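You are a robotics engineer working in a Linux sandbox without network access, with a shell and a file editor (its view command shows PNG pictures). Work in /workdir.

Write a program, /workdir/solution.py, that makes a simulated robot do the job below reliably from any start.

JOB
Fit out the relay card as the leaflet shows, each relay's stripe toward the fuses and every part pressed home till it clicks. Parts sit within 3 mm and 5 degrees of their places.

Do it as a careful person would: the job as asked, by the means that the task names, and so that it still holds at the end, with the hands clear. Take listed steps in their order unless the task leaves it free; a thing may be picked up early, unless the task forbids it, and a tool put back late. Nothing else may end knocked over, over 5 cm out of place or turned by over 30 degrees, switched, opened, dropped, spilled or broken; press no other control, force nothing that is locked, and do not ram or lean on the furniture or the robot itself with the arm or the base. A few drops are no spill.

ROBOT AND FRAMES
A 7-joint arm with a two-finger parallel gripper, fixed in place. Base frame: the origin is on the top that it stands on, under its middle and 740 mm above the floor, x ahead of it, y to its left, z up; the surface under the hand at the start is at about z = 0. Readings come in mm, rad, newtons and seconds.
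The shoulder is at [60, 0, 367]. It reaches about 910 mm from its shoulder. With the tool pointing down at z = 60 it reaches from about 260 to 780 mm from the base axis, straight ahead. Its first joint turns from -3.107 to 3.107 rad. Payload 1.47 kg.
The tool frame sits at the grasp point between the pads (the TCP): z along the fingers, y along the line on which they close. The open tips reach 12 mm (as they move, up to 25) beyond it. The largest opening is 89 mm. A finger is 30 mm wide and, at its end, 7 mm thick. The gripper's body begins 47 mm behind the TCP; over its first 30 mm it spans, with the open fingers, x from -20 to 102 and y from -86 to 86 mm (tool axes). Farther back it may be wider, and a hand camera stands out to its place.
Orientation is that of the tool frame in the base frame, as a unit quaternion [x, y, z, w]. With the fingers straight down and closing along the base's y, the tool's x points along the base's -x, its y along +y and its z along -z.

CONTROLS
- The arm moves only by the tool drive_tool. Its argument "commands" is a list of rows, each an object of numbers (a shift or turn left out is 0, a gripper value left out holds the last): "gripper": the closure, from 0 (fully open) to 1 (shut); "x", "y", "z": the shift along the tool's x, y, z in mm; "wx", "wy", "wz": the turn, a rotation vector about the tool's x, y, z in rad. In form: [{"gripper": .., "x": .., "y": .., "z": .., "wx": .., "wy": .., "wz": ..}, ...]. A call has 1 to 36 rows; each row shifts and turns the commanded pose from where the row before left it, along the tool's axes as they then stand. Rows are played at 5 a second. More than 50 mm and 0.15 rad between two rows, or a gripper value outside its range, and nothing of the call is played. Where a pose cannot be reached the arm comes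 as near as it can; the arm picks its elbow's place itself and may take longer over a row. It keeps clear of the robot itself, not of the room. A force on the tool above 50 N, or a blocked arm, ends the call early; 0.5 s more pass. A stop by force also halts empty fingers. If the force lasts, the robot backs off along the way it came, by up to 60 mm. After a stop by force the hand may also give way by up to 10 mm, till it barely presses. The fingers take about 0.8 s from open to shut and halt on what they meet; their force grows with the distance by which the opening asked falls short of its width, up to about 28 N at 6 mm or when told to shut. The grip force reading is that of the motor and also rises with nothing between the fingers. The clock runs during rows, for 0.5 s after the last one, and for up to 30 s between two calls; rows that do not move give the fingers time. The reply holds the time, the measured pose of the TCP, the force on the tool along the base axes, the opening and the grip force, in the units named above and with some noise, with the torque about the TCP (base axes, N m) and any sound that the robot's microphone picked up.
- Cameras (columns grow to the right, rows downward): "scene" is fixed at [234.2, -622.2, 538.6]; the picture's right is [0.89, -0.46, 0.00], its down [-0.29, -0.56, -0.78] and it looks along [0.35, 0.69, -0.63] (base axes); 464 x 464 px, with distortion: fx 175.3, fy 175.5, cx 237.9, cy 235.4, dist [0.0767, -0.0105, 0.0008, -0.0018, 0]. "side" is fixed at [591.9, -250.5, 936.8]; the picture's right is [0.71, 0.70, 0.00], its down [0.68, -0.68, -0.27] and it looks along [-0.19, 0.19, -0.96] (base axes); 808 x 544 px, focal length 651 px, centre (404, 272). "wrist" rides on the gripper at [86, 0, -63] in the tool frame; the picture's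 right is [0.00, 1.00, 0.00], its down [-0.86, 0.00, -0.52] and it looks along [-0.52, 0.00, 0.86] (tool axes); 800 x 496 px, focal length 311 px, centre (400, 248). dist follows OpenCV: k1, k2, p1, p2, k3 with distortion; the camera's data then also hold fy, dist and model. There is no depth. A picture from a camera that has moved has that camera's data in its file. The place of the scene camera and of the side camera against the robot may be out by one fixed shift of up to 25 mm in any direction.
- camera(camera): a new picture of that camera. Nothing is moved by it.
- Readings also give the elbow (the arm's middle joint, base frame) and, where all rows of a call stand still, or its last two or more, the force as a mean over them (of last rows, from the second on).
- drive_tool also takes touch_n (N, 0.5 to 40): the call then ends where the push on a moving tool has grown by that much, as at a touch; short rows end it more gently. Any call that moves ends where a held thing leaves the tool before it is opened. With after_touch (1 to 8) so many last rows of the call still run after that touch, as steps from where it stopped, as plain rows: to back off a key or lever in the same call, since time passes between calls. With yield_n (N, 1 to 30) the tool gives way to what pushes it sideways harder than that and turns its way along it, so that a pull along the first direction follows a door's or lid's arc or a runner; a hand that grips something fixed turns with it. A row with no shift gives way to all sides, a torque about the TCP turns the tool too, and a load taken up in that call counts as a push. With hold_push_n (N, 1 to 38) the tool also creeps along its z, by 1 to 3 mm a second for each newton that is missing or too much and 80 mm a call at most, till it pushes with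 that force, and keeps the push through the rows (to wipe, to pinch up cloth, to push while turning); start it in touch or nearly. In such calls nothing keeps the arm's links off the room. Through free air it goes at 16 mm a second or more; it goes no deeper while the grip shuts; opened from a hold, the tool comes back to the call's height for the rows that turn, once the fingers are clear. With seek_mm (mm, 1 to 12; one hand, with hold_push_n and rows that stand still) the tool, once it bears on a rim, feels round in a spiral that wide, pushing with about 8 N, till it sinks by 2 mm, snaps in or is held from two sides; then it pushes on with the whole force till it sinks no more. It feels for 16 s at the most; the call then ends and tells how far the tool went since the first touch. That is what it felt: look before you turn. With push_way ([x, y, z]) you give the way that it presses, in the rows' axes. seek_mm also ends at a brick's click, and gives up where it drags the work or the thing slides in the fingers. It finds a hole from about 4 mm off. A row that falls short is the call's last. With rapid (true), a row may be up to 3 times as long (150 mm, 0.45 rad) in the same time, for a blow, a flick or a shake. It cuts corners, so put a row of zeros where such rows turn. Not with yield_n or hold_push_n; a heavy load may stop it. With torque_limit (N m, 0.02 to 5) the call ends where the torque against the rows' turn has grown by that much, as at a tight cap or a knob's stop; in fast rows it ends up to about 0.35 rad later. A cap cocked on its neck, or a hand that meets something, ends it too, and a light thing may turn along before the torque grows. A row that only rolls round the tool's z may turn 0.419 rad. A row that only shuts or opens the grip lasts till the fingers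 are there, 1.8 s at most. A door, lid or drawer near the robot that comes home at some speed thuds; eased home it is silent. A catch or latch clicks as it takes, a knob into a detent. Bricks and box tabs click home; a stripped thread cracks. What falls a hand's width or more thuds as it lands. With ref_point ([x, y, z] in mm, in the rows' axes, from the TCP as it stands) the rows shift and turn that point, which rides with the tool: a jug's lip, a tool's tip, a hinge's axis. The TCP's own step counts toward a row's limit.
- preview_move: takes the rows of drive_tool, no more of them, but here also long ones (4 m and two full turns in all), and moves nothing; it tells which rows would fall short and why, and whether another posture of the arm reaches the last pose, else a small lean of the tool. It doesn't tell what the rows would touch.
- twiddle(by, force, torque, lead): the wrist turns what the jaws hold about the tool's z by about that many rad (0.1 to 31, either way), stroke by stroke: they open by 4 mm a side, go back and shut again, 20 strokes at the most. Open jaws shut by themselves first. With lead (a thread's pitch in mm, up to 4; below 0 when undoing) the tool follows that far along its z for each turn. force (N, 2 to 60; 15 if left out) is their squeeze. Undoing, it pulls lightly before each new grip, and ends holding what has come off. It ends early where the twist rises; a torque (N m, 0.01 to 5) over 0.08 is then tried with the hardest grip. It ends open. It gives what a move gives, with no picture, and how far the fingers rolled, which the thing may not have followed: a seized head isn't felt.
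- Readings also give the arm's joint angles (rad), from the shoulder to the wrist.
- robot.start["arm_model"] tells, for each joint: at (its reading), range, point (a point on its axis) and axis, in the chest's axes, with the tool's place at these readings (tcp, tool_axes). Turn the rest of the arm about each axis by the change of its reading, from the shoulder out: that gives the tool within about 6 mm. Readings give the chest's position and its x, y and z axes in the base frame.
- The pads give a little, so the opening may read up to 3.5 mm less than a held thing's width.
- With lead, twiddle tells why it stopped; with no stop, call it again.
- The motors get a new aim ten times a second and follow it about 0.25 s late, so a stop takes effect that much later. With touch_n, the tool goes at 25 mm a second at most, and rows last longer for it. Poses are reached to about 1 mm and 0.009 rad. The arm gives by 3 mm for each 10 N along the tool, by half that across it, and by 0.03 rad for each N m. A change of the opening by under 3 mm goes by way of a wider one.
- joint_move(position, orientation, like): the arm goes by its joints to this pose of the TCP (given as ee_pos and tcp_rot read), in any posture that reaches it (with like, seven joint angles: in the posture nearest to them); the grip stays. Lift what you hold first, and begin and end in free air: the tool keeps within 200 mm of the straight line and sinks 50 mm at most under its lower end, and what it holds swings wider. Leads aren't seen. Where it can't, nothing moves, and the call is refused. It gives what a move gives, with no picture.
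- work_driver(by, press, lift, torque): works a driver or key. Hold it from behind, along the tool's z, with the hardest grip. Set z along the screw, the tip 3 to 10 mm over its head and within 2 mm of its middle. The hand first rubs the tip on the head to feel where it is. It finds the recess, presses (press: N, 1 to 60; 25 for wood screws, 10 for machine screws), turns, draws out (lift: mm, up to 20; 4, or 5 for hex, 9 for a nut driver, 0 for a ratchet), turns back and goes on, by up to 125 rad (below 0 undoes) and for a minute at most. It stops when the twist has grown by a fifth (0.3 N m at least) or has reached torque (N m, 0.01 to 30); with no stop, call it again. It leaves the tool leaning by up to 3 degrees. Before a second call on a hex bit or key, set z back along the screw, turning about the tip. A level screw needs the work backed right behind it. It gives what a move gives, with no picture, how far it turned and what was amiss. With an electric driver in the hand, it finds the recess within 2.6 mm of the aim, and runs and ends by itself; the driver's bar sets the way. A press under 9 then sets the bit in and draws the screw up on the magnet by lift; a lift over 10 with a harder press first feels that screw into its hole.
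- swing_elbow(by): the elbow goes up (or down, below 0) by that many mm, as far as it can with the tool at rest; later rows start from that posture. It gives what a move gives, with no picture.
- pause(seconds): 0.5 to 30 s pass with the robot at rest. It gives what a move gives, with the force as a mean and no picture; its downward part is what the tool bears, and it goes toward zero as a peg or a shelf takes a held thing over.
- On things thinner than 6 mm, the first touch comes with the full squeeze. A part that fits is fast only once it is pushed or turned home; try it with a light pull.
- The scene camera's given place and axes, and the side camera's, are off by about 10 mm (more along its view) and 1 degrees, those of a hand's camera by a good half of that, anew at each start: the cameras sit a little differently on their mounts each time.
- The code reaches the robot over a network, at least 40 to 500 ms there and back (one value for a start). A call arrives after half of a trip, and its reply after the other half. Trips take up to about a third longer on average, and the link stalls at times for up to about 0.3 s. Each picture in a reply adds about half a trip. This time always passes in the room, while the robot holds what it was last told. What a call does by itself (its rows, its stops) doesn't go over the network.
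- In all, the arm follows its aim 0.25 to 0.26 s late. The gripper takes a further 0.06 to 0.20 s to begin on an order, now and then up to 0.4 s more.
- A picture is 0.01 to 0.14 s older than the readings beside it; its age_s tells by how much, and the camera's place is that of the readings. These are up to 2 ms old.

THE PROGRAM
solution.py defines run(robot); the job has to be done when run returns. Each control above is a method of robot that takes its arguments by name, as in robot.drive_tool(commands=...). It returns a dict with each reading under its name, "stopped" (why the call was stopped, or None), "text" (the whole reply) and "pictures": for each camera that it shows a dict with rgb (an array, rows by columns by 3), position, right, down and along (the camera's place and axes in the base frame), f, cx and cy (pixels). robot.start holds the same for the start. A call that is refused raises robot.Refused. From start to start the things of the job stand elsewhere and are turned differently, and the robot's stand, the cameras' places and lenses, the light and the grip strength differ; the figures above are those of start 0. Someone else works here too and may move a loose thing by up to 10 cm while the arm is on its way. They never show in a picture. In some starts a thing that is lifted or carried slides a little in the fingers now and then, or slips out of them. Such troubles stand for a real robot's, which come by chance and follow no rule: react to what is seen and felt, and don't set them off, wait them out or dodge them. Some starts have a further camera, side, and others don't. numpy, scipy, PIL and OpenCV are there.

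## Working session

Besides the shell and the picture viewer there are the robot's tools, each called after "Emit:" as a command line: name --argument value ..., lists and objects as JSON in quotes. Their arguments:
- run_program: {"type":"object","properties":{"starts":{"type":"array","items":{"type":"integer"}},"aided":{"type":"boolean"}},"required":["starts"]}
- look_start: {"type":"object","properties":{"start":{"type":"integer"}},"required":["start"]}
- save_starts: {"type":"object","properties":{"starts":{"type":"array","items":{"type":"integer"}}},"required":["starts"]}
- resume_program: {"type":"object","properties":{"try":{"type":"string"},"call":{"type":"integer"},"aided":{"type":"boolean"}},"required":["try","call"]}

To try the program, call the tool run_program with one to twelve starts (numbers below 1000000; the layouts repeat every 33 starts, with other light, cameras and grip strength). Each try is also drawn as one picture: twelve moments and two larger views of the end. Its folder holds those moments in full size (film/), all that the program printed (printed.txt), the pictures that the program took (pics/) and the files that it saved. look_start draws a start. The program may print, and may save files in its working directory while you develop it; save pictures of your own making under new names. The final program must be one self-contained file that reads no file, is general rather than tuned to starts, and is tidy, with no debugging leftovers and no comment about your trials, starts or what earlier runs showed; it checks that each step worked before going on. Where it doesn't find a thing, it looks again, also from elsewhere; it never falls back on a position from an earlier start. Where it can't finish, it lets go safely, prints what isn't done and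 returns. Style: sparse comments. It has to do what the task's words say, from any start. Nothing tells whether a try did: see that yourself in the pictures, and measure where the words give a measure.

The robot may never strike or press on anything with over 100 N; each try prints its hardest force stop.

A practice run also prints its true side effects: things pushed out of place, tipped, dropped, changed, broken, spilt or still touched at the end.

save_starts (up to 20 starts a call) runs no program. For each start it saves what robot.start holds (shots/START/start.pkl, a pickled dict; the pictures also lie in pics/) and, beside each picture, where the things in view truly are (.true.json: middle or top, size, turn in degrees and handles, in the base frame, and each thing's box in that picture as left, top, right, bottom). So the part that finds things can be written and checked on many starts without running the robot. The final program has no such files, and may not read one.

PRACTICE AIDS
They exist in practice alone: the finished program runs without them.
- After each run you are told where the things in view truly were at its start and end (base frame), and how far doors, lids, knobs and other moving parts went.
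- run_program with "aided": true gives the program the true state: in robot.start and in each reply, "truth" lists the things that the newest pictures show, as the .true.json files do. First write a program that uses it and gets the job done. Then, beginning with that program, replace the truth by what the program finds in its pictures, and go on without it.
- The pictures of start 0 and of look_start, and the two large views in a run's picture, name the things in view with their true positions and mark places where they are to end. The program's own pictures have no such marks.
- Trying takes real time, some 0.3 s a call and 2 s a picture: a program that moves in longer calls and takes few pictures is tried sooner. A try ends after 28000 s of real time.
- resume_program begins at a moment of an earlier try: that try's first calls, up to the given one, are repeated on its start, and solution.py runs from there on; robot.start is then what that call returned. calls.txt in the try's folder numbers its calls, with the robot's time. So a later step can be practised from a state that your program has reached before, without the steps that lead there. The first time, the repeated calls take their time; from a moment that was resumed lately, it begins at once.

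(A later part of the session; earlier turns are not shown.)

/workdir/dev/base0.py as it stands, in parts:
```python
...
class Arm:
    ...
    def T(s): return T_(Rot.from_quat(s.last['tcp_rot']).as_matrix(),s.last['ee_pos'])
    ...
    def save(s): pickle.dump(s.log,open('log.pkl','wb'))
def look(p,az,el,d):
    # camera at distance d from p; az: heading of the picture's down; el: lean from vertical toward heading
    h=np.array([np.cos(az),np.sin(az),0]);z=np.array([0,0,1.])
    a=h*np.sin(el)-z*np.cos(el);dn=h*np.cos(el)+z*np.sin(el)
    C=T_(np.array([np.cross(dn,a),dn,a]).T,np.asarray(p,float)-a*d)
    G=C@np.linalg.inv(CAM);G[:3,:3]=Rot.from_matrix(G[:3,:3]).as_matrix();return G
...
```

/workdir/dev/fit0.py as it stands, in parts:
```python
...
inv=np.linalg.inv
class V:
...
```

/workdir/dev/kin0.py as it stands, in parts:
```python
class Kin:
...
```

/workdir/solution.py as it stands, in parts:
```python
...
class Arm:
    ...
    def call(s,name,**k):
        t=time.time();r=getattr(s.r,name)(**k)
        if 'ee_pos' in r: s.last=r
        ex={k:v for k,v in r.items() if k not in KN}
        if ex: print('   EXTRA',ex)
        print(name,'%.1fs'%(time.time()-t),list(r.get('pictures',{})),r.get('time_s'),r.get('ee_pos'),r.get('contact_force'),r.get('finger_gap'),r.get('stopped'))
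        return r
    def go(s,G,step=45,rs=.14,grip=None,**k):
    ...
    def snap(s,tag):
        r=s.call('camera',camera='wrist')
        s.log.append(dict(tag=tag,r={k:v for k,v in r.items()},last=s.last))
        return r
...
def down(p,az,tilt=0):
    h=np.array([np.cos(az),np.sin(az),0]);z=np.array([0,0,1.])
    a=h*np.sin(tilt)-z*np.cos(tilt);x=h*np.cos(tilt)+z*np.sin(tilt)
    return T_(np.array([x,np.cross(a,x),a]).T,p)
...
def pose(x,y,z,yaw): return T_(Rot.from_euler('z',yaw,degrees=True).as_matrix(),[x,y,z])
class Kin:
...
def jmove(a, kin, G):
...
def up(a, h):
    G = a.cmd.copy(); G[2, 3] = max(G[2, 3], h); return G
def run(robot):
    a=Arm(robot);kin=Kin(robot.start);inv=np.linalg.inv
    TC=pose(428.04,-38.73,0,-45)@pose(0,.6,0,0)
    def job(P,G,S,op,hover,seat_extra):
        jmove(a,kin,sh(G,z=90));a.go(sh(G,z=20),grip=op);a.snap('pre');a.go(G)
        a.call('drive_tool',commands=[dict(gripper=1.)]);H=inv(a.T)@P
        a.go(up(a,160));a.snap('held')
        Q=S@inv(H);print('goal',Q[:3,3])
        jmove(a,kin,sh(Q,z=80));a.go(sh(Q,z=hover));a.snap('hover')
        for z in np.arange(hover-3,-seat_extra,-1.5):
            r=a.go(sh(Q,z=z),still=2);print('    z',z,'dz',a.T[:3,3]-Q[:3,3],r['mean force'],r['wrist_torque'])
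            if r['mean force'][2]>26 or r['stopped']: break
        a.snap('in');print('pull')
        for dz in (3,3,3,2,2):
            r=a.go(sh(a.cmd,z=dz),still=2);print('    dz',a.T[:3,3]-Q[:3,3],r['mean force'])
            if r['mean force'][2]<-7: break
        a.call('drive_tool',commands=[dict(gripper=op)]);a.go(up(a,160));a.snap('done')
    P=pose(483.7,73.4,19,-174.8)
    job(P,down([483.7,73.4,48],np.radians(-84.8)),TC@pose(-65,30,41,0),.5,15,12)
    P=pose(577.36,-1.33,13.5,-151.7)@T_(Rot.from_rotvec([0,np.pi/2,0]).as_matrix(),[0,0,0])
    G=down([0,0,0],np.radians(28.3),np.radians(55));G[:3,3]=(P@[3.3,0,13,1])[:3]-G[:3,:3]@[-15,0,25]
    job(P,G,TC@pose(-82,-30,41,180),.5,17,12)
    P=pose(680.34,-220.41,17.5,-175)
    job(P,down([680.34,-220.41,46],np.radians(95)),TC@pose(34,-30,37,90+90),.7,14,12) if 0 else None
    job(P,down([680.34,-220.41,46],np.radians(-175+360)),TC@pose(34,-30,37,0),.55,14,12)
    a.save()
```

```bash
cd /workdir; grep -v '^drive_tool\|^camera' runs/008_start0/printed.txt | cut -c1-130 | head -64; python3 - <<'E'
import pickle,cv2,numpy as np
L=pickle.load(open('runs/008_start0/log.pkl','rb'))
for l in L: print(l['tag'],[(t['name'],t['centre'],t['yaw']) for t in l['r']['truth'] if t['name'] in('relay card','orange relay')])
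im=[cv2.resize(l['r']['pictures']['wrist']['rgb'][20:,130:670,::-1],None,fx=.7,fy=.7) for l in L]
cv2.imwrite('dev/a.jpg',np.vstack([np.hstack(im[:5]),np.hstack(im[5:10]),np.hstack(im[10:15])]),[1,92])
E
```

```text
joint_move 1.4s [] 2.0 [484.0, 73.8, 137.9] [-0.3, 0.3, -0.3] 88.7 None
   jerr [-0.37 -0.34  0.1 ] [-0.09  0.24  0.01] [ 0.16  0.22  0.01  2.4  -0.    0.53  1.65] [ 0.    0.   -0.   -0.   -0.01  0.    
goal [402.99  27.09  70.3 ]
joint_move 2.4s [] 10.9 [403.5, 27.0, 150.4] [0.7, 0.1, -0.9] 0.2 None
   jerr [ 0.3   0.43 -0.1 ] [-0.07  0.01 -0.04] [ 0.08 -0.05 -0.    2.7  -0.    0.5  -0.7 ] [-0.04  0.    0.04  0.    0.   -0.   -
    z 12.0 dz [-0.29  1.11 10.6 ] [-0.17, 0.27, -0.19] [0.01, 0.0, 0.0]
    z 10.5 dz [ 0.51 -0.19  9.7 ] [0.16, 0.23, 0.12] [-0.03, -0.01, -0.01]
    z 9.0 dz [ 0.31 -0.09  8.  ] [-0.18, -0.09, -0.08] [-0.02, 0.0, 0.02]
    z 7.5 dz [ 0.41 -0.09  7.1 ] [-0.03, 0.02, 0.4] [0.0, 0.01, -0.02]
    z 6.0 dz [ 0.31 -0.39  6.1 ] [0.02, 0.42, -0.26] [0.0, -0.02, 0.04]
    z 4.5 dz [ 0.01 -0.99  4.8 ] [0.14, -0.01, -0.13] [0.01, 0.01, -0.02]
    z 3.0 dz [ 0.21 -0.89  2.8 ] [-0.23, 0.03, 0.13] [-0.01, 0.01, 0.01]
    z 1.5 dz [ 0.01 -0.79  1.8 ] [0.41, -0.09, -0.2] [-0.01, -0.01, 0.01]
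    z 0.0 dz [-0.09 -0.79  0.4 ] [-0.08, -0.21, 0.17] [0.0, -0.01, 0.0]
    z -1.5 dz [-0.19 -1.09 -0.8 ] [-0.26, -0.09, -0.29] [0.01, -0.01, -0.02]
    z -3.0 dz [ 0.01 -0.99 -2.7 ] [-0.37, 0.06, -0.09] [0.01, 0.01, -0.01]
    z -4.5 dz [ 0.01 -0.89 -4.9 ] [-0.04, 0.19, -0.04] [0.01, -0.01, -0.01]
    z -6.0 dz [-0.29 -0.49 -4.9 ] [1.11, -0.88, 2.38] [0.0, -0.03, 0.02]
    z -7.5 dz [-0.29 -0.49 -4.9 ] [-0.29, -0.54, 6.21] [0.0, -0.01, -0.02]
    z -9.0 dz [-0.29 -0.49 -4.9 ] [-2.29, -0.66, 11.63] [-0.01, 0.04, -0.02]
    z -10.5 dz [-0.29 -0.49 -4.9 ] [-4.09, -1.1, 14.78] [0.04, 0.08, 0.0]
pull
    dz [-0.29 -0.49 -4.9 ] [-2.67, -0.57, 9.52]
    dz [ 0.41 -1.09 -3.8 ] [-0.62, 0.35, 0.56]
    dz [ 0.01 -1.09 -1.4 ] [0.06, -0.13, -0.08]
    dz [ 0.01 -1.09  0.6 ] [0.0, 0.22, -0.03]
    dz [ 0.41 -0.79  4.3 ] [0.15, -0.05, 0.27]
joint_move 2.0s [] 42.8 [555.4, -13.8, 127.0] [0.0, 0.0, 0.2] 44.4 None
   jerr [-0.07  0.57 -0.4 ] [-0.01 -0.1  -0.15] [-0.43  0.73 -0.    2.42 -0.92 -0.97 -0.01] [-0.01 -0.    0.01  0.   -0.    0.01 -
   EXTRA {'stopped in row 3': 'the held thing left the tool; the commanded pose is now the measured one'}
goal [370.56 -23.24  63.6 ]
joint_move 2.9s [] 50.8 [369.7, -23.2, 144.0] [-0.5, -0.4, -0.1] 0.0 None
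   jerr [-0.75  0.58  0.02] [0.2  0.34 0.04] [-0.27  0.23  0.    2.36  0.32  1.1   0.29] [-0.02 -0.01  0.02  0.01 -0.   -0.01  0. 
    z 14.0 dz [-0.36  0.14 13.3 ] [0.12, 0.24, -0.11] [-0.04, 0.02, 0.01]
    z 12.5 dz [-0.26  0.24 12.3 ] [0.02, -0.23, 0.18] [0.01, -0.03, 0.01]
    z 11.0 dz [-0.26  0.24 10.6 ] [-0.28, 0.14, -0.28] [-0.03, -0.02, -0.02]
    z 9.5 dz [-0.26  0.24  8.8 ] [-0.04, -0.31, -0.22] [-0.02, 0.02, -0.02]
    z 8.0 dz [-1.26  0.84  7.8 ] [0.04, -0.07, 0.08] [0.03, -0.01, 0.0]
    z 6.5 dz [-1.16  0.84  6.7 ] [0.08, -0.09, -0.03] [0.02, 0.0, -0.03]
    z 5.0 dz [-0.46  0.34  6.1 ] [-0.78, 0.6, 1.13] [0.0, 0.06, 0.02]
    z 3.5 dz [-0.46  0.34  6.1 ] [-1.11, 0.75, 3.56] [0.0, 0.02, 0.01]
    z 2.0 dz [-0.46  0.24  6.  ] [-2.8, 1.03, 10.51] [0.01, 0.07, -0.02]
    z 0.5 dz [-0.36  0.24  6.  ] [-4.45, 1.21, 16.67] [0.02, 0.13, 0.0]
    z -1.0 dz [-0.16  0.14  6.  ] [-7.34, 2.02, 23.42] [0.07, 0.26, -0.04]
    z -2.5 dz [-0.26  0.14  6.  ] [-7.1, 1.92, 26.23] [0.07, 0.24, 0.0]
pull
    dz [-0.16  0.14  6.  ] [-5.96, 1.63, 17.55]
    dz [-0.26  0.24  6.  ] [-3.58, 1.44, 7.75]
    dz [ 0.84 -0.36  6.9 ] [-0.1, -0.01, -0.06]
    dz [-0.26  0.44  8.8 ] [-0.09, 0.28, 0.31]
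    dz [-0.16  0.74 10.4 ] [-0.31, -0.16, -0.03]
joint_move 2.7s [] 79.0 [680.3, -220.4, 136.0] [-0.5, -0.8, 0.6] 44.4 None
   jerr [0.04 0.01 0.  ] [-0.12  0.11 -0.04] [-0.31  0.87 -0.05  1.31  0.05  0.96  2.69] [ 0.  0. -0. -0.  0.  0. -0.]
goal [429.54 -83.51  65.1 ]
joint_move 4.1s [] 88.0 [429.6, -83.1, 145.1] [-1.1, -0.2, 0.3] 24.4 None
   jerr [-0.25 -0.33  0.  ] [-0.2  -0.22  0.18] [-0.22  0.07 -0.    2.58  0.    0.5   0.56] [-0.02  0.    0.02 -0.   -0.01  0.01  
    z 11.0 dz [ 0.16 -0.59 10.8 ] [0.34, -0.03, 0.04] [0.06, -0.02, 0.02]
    z 9.5 dz [ 0.66  0.31 10.  ] [0.15, 0.11, -0.31] [0.0, -0.03, 0.04]
    z 8.0 dz [0.96 0.31 8.8 ] [0.04, 0.2, 0.81] [0.0, -0.01, -0.03]
    z 6.5 dz [1.16 0.21 8.7 ] [-1.38, 0.44, 5.6] [-0.01, 0.09, -0.02]
    z 5.0 dz [1.36 0.31 8.6 ] [-1.81, -0.2, 9.32] [-0.06, 0.1, -0.05]
    z 3.5 dz [1.66 0.51 8.4 ] [-1.43, 0.15, 9.27] [-0.07, 0.05, -0.01]
    z 2.0 dz [1.56 0.21 8.4 ] [-1.92, 1.31, 14.07] [-0.08, 0.09, -0.02]
    z 0.5 dz [1.96 0.01 8.3 ] [-3.17, 1.99, 18.4] [-0.12, 0.14, -0.04]
pre [('orange relay', [510.0, 14.0, 27.0], -90.0), ('relay card', [428.0, -39.0, 25.0], -45.0)]
held [('orange relay', [510.0, 14.0, 27.0], -90.0), ('relay card', [428.0, -39.0, 25.0], -45.0)]
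hover [('orange relay', [510.0, 14.0, 27.0], -90.0), ('relay card', [428.0, -39.0, 25.0], -45.0)]
in [('orange relay', [510.0, 14.0, 27.0], -90.0), ('relay card', [428.0, -39.0, 25.0], -45.0)]
done [('orange relay', [510.0, 14.0, 27.0], -90.0), ('relay card', [428.0, -39.0, 25.0], -45.0)]
pre [('orange relay', [510.0, 14.0, 27.0], -90.0), ('relay card', [428.0, -39.0, 25.0], -45.0)]
held [('orange relay', [512.0, 16.0, 27.0], -100.0), ('relay card', [428.0, -39.0, 25.0], -45.0)]
hover [('orange relay', [511.0, 16.0, 27.0], -100.0), ('relay card', [393.0, -15.0, 25.0], -57.0)]
in [('orange relay', [511.0, 16.0, 27.0], -100.0), ('relay card', [393.0, -15.0, 25.0], -57.0)]
done [('orange relay', [511.0, 16.0, 27.0], -100.0), ('relay card', [393.0, -15.0, 25.0], -57.0)]
pre [('orange relay', [511.0, 16.0, 27.0], -100.0), ('relay card', [393.0, -15.0, 25.0], -57.0)]
held [('orange relay', [511.0, 16.0, 27.0], -100.0), ('relay card', [393.0, -15.0, 25.0], -57.0)]
hover [('orange relay', [511.0, 16.0, 27.0], -100.0), ('relay card', [393.0, -15.0, 25.0], -57.0)]
in [('orange relay', [511.0, 16.0, 27.0], -100.0), ('relay card', [393.0, -15.0, 25.0], -57.0)]
done [('orange relay', [511.0, 16.0, 27.0], -100.0), ('relay card', [393.0, -15.0, 25.0], -57.0)]
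```

View /workdir/dev/a.jpg

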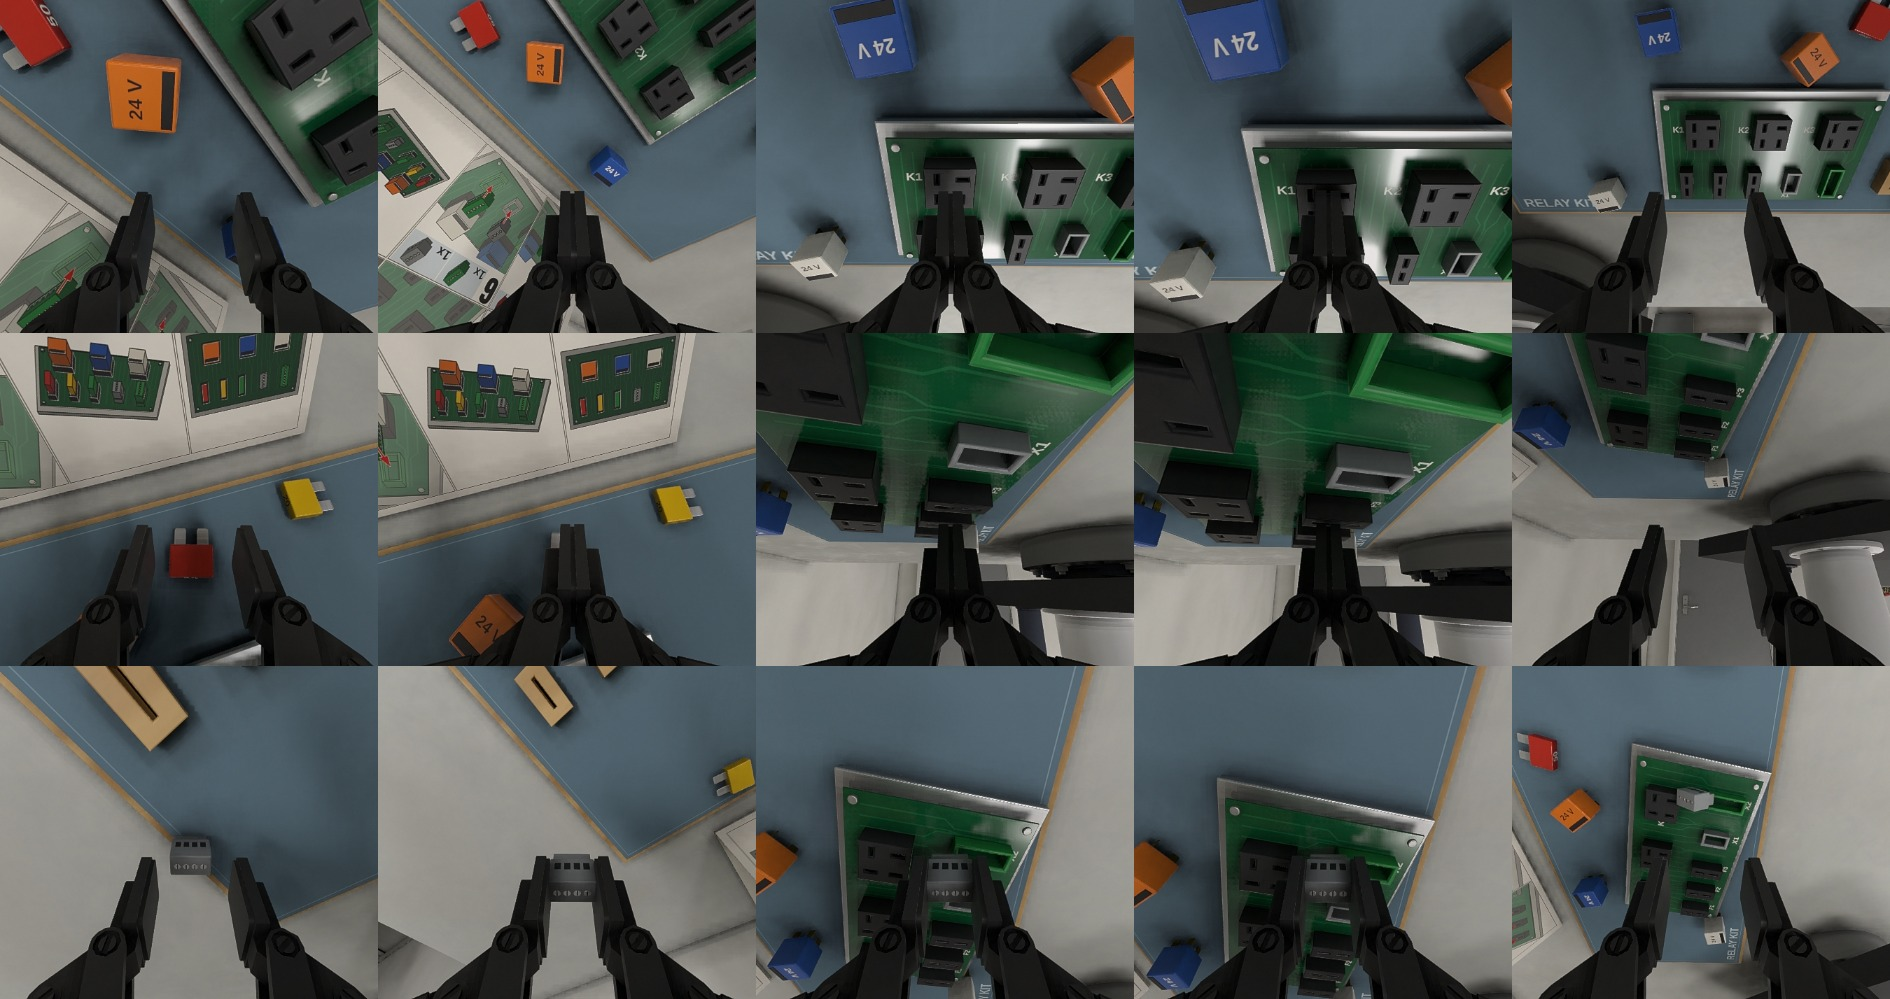

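```bash
cd /workdir; sed -n '/^joint_move 2.0s \[\] 42.8/,/^goal/p' runs/008_start0/printed.txt | cut -c1-250; grep -n ' 4[2-9]\.[0-9] s' runs/008_start0/calls.txt
```

```text
joint_move 2.0s [] 42.8 [555.4, -13.8, 127.0] [0.0, 0.0, 0.2] 44.4 None
   jerr [-0.07  0.57 -0.4 ] [-0.01 -0.1  -0.15] [-0.43  0.73 -0.    2.42 -0.92 -0.97 -0.01] [-0.01 -0.    0.01  0.   -0.    0.01 -0.01]
drive_tool 1.2s [] 43.8 [556.8, -13.9, 59.0] [-0.3, 0.1, 0.2] 44.4 None
camera 1.3s ['wrist'] None None None None None
drive_tool 0.9s [] 44.8 [561.5, -14.2, 47.7] [6.0, -1.7, 17.6] 44.1 None
drive_tool 1.9s [] 46.2 [557.6, -12.3, 43.9] [-1.6, 1.8, 11.3] 0.0 None
   EXTRA {'stopped in row 3': 'the held thing left the tool; the commanded pose is now the measured one'}
drive_tool 1.0s [] 47.2 [558.0, -12.7, 73.2] [0.6, -0.4, 0.2] 0.0 stopped in row 3: the held thing left the tool; the commanded pose is now the measured one
camera 1.4s ['wrist'] None None None None None
goal [370.56 -23.24  63.6 ]
36:36 42.8 s joint_move
37:37 43.8 s drive_tool
38:38 43.9 s camera
39:39 44.8 s drive_tool
40:40 46.2 s drive_tool
41:41 47.2 s drive_tool
42:42 47.5 s camera
```

```bash
cd /workdir; python3 - <<'E'
s=open('solution.py').read()
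s=s.replace("""    P=pose(483.7,73.4,19,-174.8)
    job(P,down([483.7,73.4,48],np.radians(-84.8)),""","""    jmove(a,kin,down([483.7,73.4,138],np.radians(-84.8)));a.go(down([483.7,73.4,90],np.radians(-84.8)))
    t=[t for t in a.call('camera',camera='wrist')['truth'] if t['name']=='orange relay'][0];print(t)
    P=pose(*t['centre'][:2],19,t['yaw'])
    job(P,down([*t['centre'][:2],48],np.radians(t['yaw']+90)),""")
s=s.replace("a.go(up(a,160));a.snap('held')","print('gap',a.last['finger_gap'],a.last['contact_force']);a.go(up(a,160));a.go(up(a,160));a.snap('held')")
open('solution.py','w').write(s)
E
```

```text
(no output)
```

Emit:
run_program --starts '[0]' --aided true

```text
start 0: the program ran to its end; ended at 120 s after 105 calls; force stops 0; side effects: none; picture: runs/009_start0/film.png
truly, at the start (base frame, mm): orange relay middle [484.0, 74.0, 27.0], turned -175.0 degrees; blue relay middle [439.0, 111.0, 27.0], turned 144.0 degrees; white relay middle [270.0, 50.0, 27.0], turned -31.0 degrees; red fuse middle [573.0, -3.0, 14.0], turned -162.0 degrees; yellow fuse middle [652.0, -62.0, 14.0], turned -25.0 degrees; green fuse middle [555.0, -291.0, 14.0], turned 10.0 degrees; short terminal block middle [680.0, -220.0, 22.0], turned -175.0 degrees; long terminal block middle [515.0, -239.0, 22.0], turned -173.0 degrees; relay card middle [428.0, -39.0, 25.0], turned -45.0 degrees; relay kit board middle [453.0, -14.0, 12.0], turned -45.0 degrees
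truly, at the end (base frame, mm): orange relay middle [406.0, 27.0, 59.0], turned -45.0 degrees; blue relay middle [439.0, 111.0, 27.0], turned 144.0 degrees; white relay middle [270.0, 49.0, 27.0], turned -31.0 degrees; red fuse middle [350.0, -2.0, 47.0], turned 135.0 degrees; yellow fuse middle [652.0, -62.0, 14.0], turned 104.0 degrees; green fuse middle [556.0, -291.0, 14.0], turned 10.0 degrees; short terminal block middle [432.0, -83.0, 42.0], turned -45.0 degrees; long terminal block middle [515.0, -239.0, 22.0], turned -173.0 degrees; relay card middle [428.0, -39.0, 25.0], turned -45.0 degrees; relay kit board middle [453.0, -14.0, 12.0], turned -45.0 degrees; relay card leaflet middle [640.0, 173.0, 133.0], turned -45.0 degrees
6 0.49 8.  ] [0.03, -0.27, 1.6] [0.02, 0.0, -0.01]
drive_tool 1.7s [] 98.9 [433.1, -83.7, 71.5] [-0.5, 1.2, 3.9] 24.2 None
    z 5.0 dz [0.86 0.69 6.8 ] [-0.69, 0.28, 3.1] [-0.04, 0.01, -0.01]
drive_tool 2.6s [] 100.1 [433.0, -83.9, 71.1] [-1.9, 0.8, 7.3] 24.2 None
    z 3.5 dz [0.76 0.49 6.4 ] [-1.83, 1.38, 7.05] [0.04, 0.09, -0.02]
drive_tool 2.1s [] 101.3 [433.0, -84.1, 69.9] [-2.6, 1.2, 8.8] 24.2 None
    z 2.0 dz [0.76 0.29 5.2 ] [-2.59, 1.47, 9.31] [0.04, 0.07, 0.01]
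drive_tool 2.0s [] 102.5 [433.0, -84.2, 69.4] [-2.1, 2.0, 10.4] 24.2 None
    z 0.5 dz [0.76 0.19 4.7 ] [-3.29, 2.18, 10.65] [0.05, 0.09, 0.01]
drive_tool 2.0s [] 103.8 [433.0, -84.2, 69.1] [-4.0, 2.1, 12.8] 24.2 None
    z -1.0 dz [0.76 0.19 4.4 ] [-3.23, 2.38, 12.66] [0.08, 0.15, 0.0]
   EXTRA {'heard': 'snap'}
drive_tool 2.1s [] 105.0 [433.0, -84.2, 66.2] [-2.5, 2.2, 9.6] 24.2 None
    z -2.5 dz [0.76 0.19 1.5 ] [-2.19, 2.08, 10.31] [0.06, 0.07, 0.0]
drive_tool 2.6s [] 106.2 [432.8, -84.3, 65.0] [-3.6, 1.6, 11.0] 24.2 None
    z -4.0 dz [0.56 0.09 0.3 ] [-2.86, 2.01, 11.15] [0.11, 0.06, 0.0]
drive_tool 2.1s [] 107.4 [432.8, -84.3, 65.0] [-4.3, 2.5, 13.0] 24.2 None
    z -5.5 dz [0.56 0.09 0.3 ] [-4.05, 2.31, 13.86] [0.12, 0.12, 0.01]
drive_tool 1.9s [] 108.6 [432.9, -84.3, 64.9] [-6.0, 3.1, 18.7] 24.2 None
    z -7.0 dz [0.66 0.09 0.2 ] [-5.81, 2.58, 18.69] [0.11, 0.1, 0.0]
drive_tool 1.9s [] 109.8 [432.9, -84.3, 64.9] [-7.4, 2.6, 21.7] 24.2 None
    z -8.5 dz [0.66 0.09 0.2 ] [-7.52, 1.2, 21.68] [0.12, 0.16, -0.02]
drive_tool 1.9s [] 111.0 [433.0, -84.4, 64.8] [-9.7, 3.0, 27.1] 24.2 None
    z -10.0 dz [ 0.76 -0.01  0.1 ] [-8.71, 2.98, 26.59] [0.14, 0.21, 0.01]
camera 1.7s ['wrist'] None None None None None
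pull
drive_tool 2.4s [] 112.4 [433.0, -84.3, 64.8] [-7.8, 1.2, 21.1] 24.2 None
    dz [0.76 0.09 0.1 ] [-7.65, 1.03, 22.03]
drive_tool 1.6s [] 113.6 [433.0, -84.3, 64.8] [-4.2, 0.6, 13.8] 24.2 None
    dz [0.76 0.09 0.1 ] [-4.78, 0.5, 13.83]
drive_tool 1.6s [] 114.8 [433.0, -84.4, 64.9] [-1.5, 2.1, 7.0] 24.2 None
    dz [ 0.76 -0.01  0.2 ] [-2.29, 2.4, 6.4]
drive_tool 1.5s [] 116.0 [432.9, -84.3, 64.9] [-0.2, 0.6, 1.1] 24.2 None
    dz [0.66 0.09 0.2 ] [-0.06, 0.32, 0.89]
drive_tool 1.5s [] 117.2 [432.9, -84.3, 65.0] [1.5, -1.3, -5.6] 24.2 None
    dz [0.66 0.09 0.3 ] [1.26, -0.5, -5.81]
drive_tool 2.8s [] 118.8 [433.0, -84.3, 65.0] [-0.3, 0.1, -0.5] 40.6 None
drive_tool 1.0s [] 120.0 [431.6, -85.2, 160.2] [-0.1, 0.6, -0.3] 40.6 None
camera 1.4s ['wrist'] None None None None None
```

```bash
cd /workdir; grep -v '^drive_tool\|^camera\|^joint\|jerr' runs/009_start0/printed.txt | cut -c1-130 | head -56; python3 - <<'E'
import pickle,cv2,numpy as np
L=pickle.load(open('runs/009_start0/log.pkl','rb'))
im=[cv2.resize(l['r']['pictures']['wrist']['rgb'][120:440,230:570,::-1],None,fx=1.1,fy=1.1) for l in L]
cv2.imwrite('dev/a.jpg',np.vstack([np.hstack(im[:5]),np.hstack(im[5:10]),np.hstack(im[10:15])]),[1,92])
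E
```

```text
{'name': 'orange relay', 'centre': [484.0, 74.0, 27.0], 'size': [28.0, 28.0, 36.0], 'yaw': -175.0, 'tilt': 0, 'foot_top_z': [9.0, 
gap 28.1 [0.0, 0.3, 0.2]
goal [404.4   26.18  70.9 ]
    z 12.0 dz [-0.7  -1.18 11.9 ] [0.12, 0.07, -0.26] [-0.01, -0.03, -0.03]
    z 10.5 dz [-0.3   0.02 10.5 ] [0.05, 0.16, -0.35] [0.0, 0.03, 0.0]
    z 9.0 dz [-0.    0.02 10.  ] [0.35, 0.18, 1.04] [-0.03, 0.01, 0.04]
    z 7.5 dz [-0.1  -0.58 10.  ] [-0.54, 1.15, 5.73] [0.09, 0.05, 0.04]
    z 6.0 dz [ 0.1  -0.58 10.  ] [-2.59, -0.32, 11.25] [0.04, 0.16, 0.02]
    z 4.5 dz [ 0.3  -0.58 10.  ] [-3.59, 1.9, 14.13] [0.1, 0.19, -0.02]
    z 3.0 dz [ 0.5  -0.78 10.1 ] [-5.91, 0.37, 18.45] [0.1, 0.22, 0.07]
    z 1.5 dz [ 0.7  -0.68 10.  ] [-5.86, -1.34, 22.23] [0.02, 0.25, 0.02]
    z 0.0 dz [ 1.   -0.68 10.  ] [-8.14, -0.93, 25.16] [0.01, 0.26, 0.01]
    z -1.5 dz [ 1.2  -0.78  9.9 ] [-8.09, 0.24, 29.59] [0.03, 0.23, 0.02]
pull
    dz [ 1.3  -0.78  9.9 ] [-3.72, -0.43, 20.64]
    dz [ 1.3  -0.78 10.  ] [-0.36, -0.16, 12.12]
    dz [ 1.2  -0.88 10.  ] [1.1, 0.77, 4.52]
    dz [-0.4  -1.28  9.7 ] [-0.05, 0.16, 0.52]
    dz [ 0.4  -0.38 10.8 ] [0.0, 0.16, -0.37]
gap 28.6 [-0.7, -0.8, 0.1]
goal [367.1 -19.2  65.2]
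    z 14.0 dz [ 0.5  0.5 13.7] [0.14, -0.13, -0.1] [0.0, -0.03, -0.01]
    z 12.5 dz [ 0.5  0.7 12.6] [-0.12, -0.01, -0.24] [0.02, 0.0, -0.03]
    z 11.0 dz [ 0.5  0.7 11.7] [-0.23, 0.23, -0.18] [-0.02, 0.0, -0.03]
    z 9.5 dz [ 0.5  0.5 10.3] [-0.49, -0.08, 1.89] [0.02, 0.05, 0.02]
    z 8.0 dz [0.1 0.2 9.8] [-0.7, -0.21, 2.31] [0.04, 0.1, 0.04]
    z 6.5 dz [0.3 0.1 8. ] [-1.09, 0.08, 4.67] [0.11, 0.15, 0.01]
    z 5.0 dz [0.2 0.1 6.1] [-0.91, -0.23, 4.94] [0.08, 0.14, 0.01]
    z 3.5 dz [0.3 0.2 5.5] [0.39, 0.86, 7.38] [0.15, 0.15, 0.0]
    z 2.0 dz [0.3 0.1 5.3] [0.47, 1.13, 8.5] [0.21, 0.15, -0.04]
    z 0.5 dz [ 0.3 -0.1  4.4] [-1.39, 1.74, 10.82] [0.23, 0.22, 0.01]
    z -1.0 dz [ 0.4 -0.1  3.9] [-2.34, 0.39, 12.69] [0.19, 0.32, 0.02]
   EXTRA {'heard': 'snap'}
    z -2.5 dz [0.3 0.2 0.9] [-1.98, 0.58, 10.53] [0.17, 0.2, 0.03]
    z -4.0 dz [0.5 0.2 0.1] [-2.83, -0.13, 13.64] [0.23, 0.33, 0.06]
    z -5.5 dz [ 0.9 -0.1 -0.2] [-3.88, 2.07, 19.27] [0.36, 0.46, 0.0]
    z -7.0 dz [ 1.1 -0.2 -0.6] [-4.56, -0.16, 22.04] [0.35, 0.47, 0.09]
    z -8.5 dz [ 1.1 -0.4 -1.3] [-3.86, 1.75, 23.31] [0.37, 0.45, 0.04]
    z -10.0 dz [ 1.4 -0.7 -2. ] [-5.5, 0.19, 26.13] [0.38, 0.49, 0.01]
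pull
    dz [ 1.3 -0.6 -1.8] [-3.64, 0.3, 17.49]
    dz [ 1.  -0.4 -1.5] [-0.26, -0.52, 7.28]
    dz [ 0.9 -0.2 -1.5] [-0.58, 0.26, 1.3]
    dz [ 0.9 -0.2 -1.4] [0.58, 1.55, -6.57]
    dz [ 0.4 -0.7  0.2] [1.88, 1.77, -9.84]
gap 24.2 [-0.6, -0.1, 0.9]
goal [432.24 -84.39  64.7 ]
    z 11.0 dz [ 2.86  0.69 10.8 ] [-0.23, -0.3, 0.07] [0.02, 0.0, -0.02]
    z 9.5 dz [1.96 1.29 9.8 ] [0.28, -0.22, 0.02] [-0.03, -0.01, 0.0]
    z 8.0 dz [0.96 0.59 8.5 ] [0.25, -0.12, 0.22] [0.02, -0.02, 0.0]
    z 6.5 dz [0.96 0.49 8.  ] [0.03, -0.27, 1.6] [0.02, 0.0, -0.01]
    z 5.0 dz [0.86 0.69 6.8 ] [-0.69, 0.28, 3.1] [-0.04, 0.01, -0.01]
    z 3.5 dz [0.76 0.49 6.4 ] [-1.83, 1.38, 7.05] [0.04, 0.09, -0.02]
    z 2.0 dz [0.76 0.29 5.2 ] [-2.59, 1.47, 9.31] [0.04, 0.07, 0.01]
    z 0.5 dz [0.76 0.19 4.7 ] [-3.29, 2.18, 10.65] [0.05, 0.09, 0.01]
    z -1.0 dz [0.76 0.19 4.4 ] [-3.23, 2.38, 12.66] [0.08, 0.15, 0.0]
```

View /workdir/dev/a.jpg

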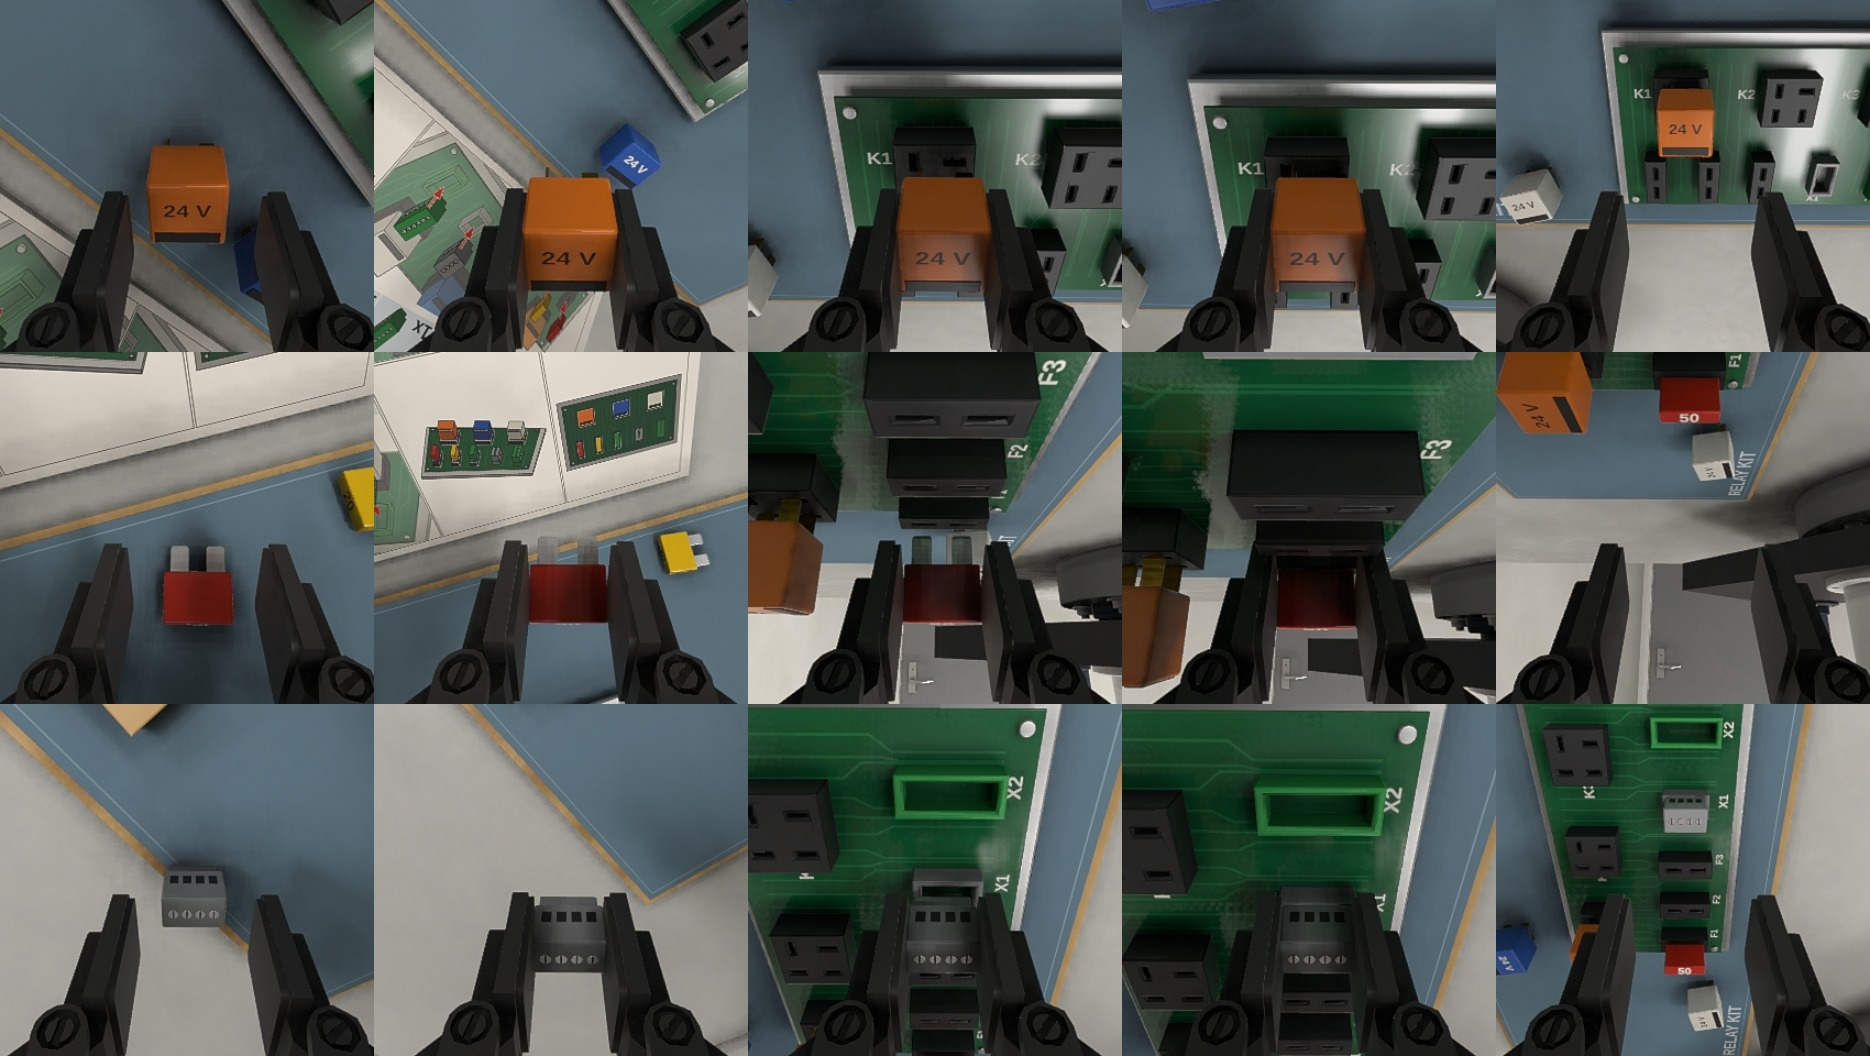

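```bash
cd /workdir
cd dev; python3 - <<'E'
from fit0 import *
import json,glob
for r in ('005','009'):
    L=pickle.load(open(f'../runs/{r}_start0/log.pkl','rb'));A=[V(l) for l in L]
    d=np.array([v.C0[:3,3]-v.C[:3,3] for v in A]);print(d.mean(0),d.std(0))
    print(np.c_[d,[v.C0[:3,3] for v in A]][::3])
ims=[]
for i in (4,11,21,30):
    s=pickle.load(open(f'../shots/{i}/start.pkl','rb'));ims.append(s['pictures']['scene']['rgb'][...,::-1])
    print(i,s['pictures']['scene']['position'],s['pictures']['side']['position'])
cv2.imwrite('a.jpg',cv2.resize(np.hstack(ims),None,fx=1.05,fy=1.05))
E
cd ..; cat dev/base0.py dev/kin0.py > solution.py; cat >> solution.py <<'E'
def run(robot):
    a=Arm(robot);kin=Kin(robot.start);t0=time.time();print('T0',t0)
    tr={t['name']:t for t in robot.start['truth']}
    c=tr['relay card'];TC=pose(*c['centre'][:2],0,c['yaw']);az=np.radians(c['yaw'])
    W=lambda x,y,z:(TC@[x,y,z,1])[:3]
    a.go(up(a,330))
    for tag,p,azz,el,d in (('wall',W(0,350,400),az+1.57,1.7,480),('wall',W(150,350,400),az+1.57,1.7,480)):
        if jmove(a,kin,look(p,azz,el,d)): a.call('pause',seconds=.5);a.snap(tag)
    if c['yaw']==-45:
        jmove(a,kin,down(W(0,-100,150),az+np.pi))
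        for depth in (2,5,9,14,18,22,27,31):
            a.go(down(W(-10,-75,25+41-depth+6),az+np.pi),grip=1.) if depth==2 else None
            a.go(down(W(0,-2,90),az+np.pi))  if 0 else None
        # outer finger side against the plate/holder
    print('T1',time.time())
    a.save()
E
python3 - <<'E'
s=open('/workdir/solution.py').read()
i=s.index("    if c['yaw']==-45:");j=s.index("    print('T1'")
s=s[:i]+'''    if c['yaw']==-45:
        A=az+np.pi/2
        jmove(a,kin,down(W(310,-34,150),A));a.go(down(W(310,-34,80),A),grip=1.)
        for depth in (2,5,8,11,13):
            a.go(down(W(302,-34,23+24.4-depth),A))
            d=a.cmd[:3,:3].T@TC[:3,:3]@[-1,0,0]
            r=a.call('drive_tool',commands=[dict(x=d[0],y=d[1],z=d[2])]*16,touch_n=2);a.cmd=a.T
            print('DEPTH',depth,(np.linalg.inv(TC)@a.T)[:3,3]-[282,0,47.4],r['stopped'])
        a.go(up(a,100))
'''+s[j:]
open('/workdir/solution.py','w').write(s)
E
```

```text
[-0.4 -1.   0.4] [0.16 0.19 0.13]
[[  -0.52   -0.88    0.55  387.3   -79.4   217.2 ]
 [  -0.38   -1.17    0.46  460.9   -74.1   188.1 ]
 [  -0.41   -1.11    0.19  461.7    -6.3   188.1 ]
 [  -0.58   -0.67    0.43  350.2    37.7   165.6 ]
 [  -0.16   -0.78    0.27  602.6  -181.6   134.8 ]
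 [  -0.43   -1.4     0.25  534.6  -305.4   149.1 ]
 [  -0.58   -0.83    0.45  579.1  -220.2   118.4 ]
 [  -0.37   -1.12    0.44  402.9    62.5   164.6 ]]
[-0.42 -0.99  0.15] [0.36 0.24 0.5 ]
[[  -0.19   -1.46    0.6   488.5   -11.4   131.4 ]
 [  -0.3    -0.72    0.1   466.1    85.3   144.1 ]
 [  -0.5    -0.99    0.42  553.9   -13.5   267.7 ]
 [  -0.08   -1.35    0.08  442.6   -96.8   161.5 ]
 [  -0.55   -0.89    0.32  496.6  -145.8   142.9 ]]
4 [228.7 613.9 548.6] [ 343.2 -395.6 1362.2]
11 [  76.2 -494.1  534. ] [ 138.3 -615.8 1321.3]
21 [ 240.1 -617.8  710.9] [638.6 297.2 954.4]
30 [ 67.6 622.9 540. ] [ 675.2 -143.   992.1]
```

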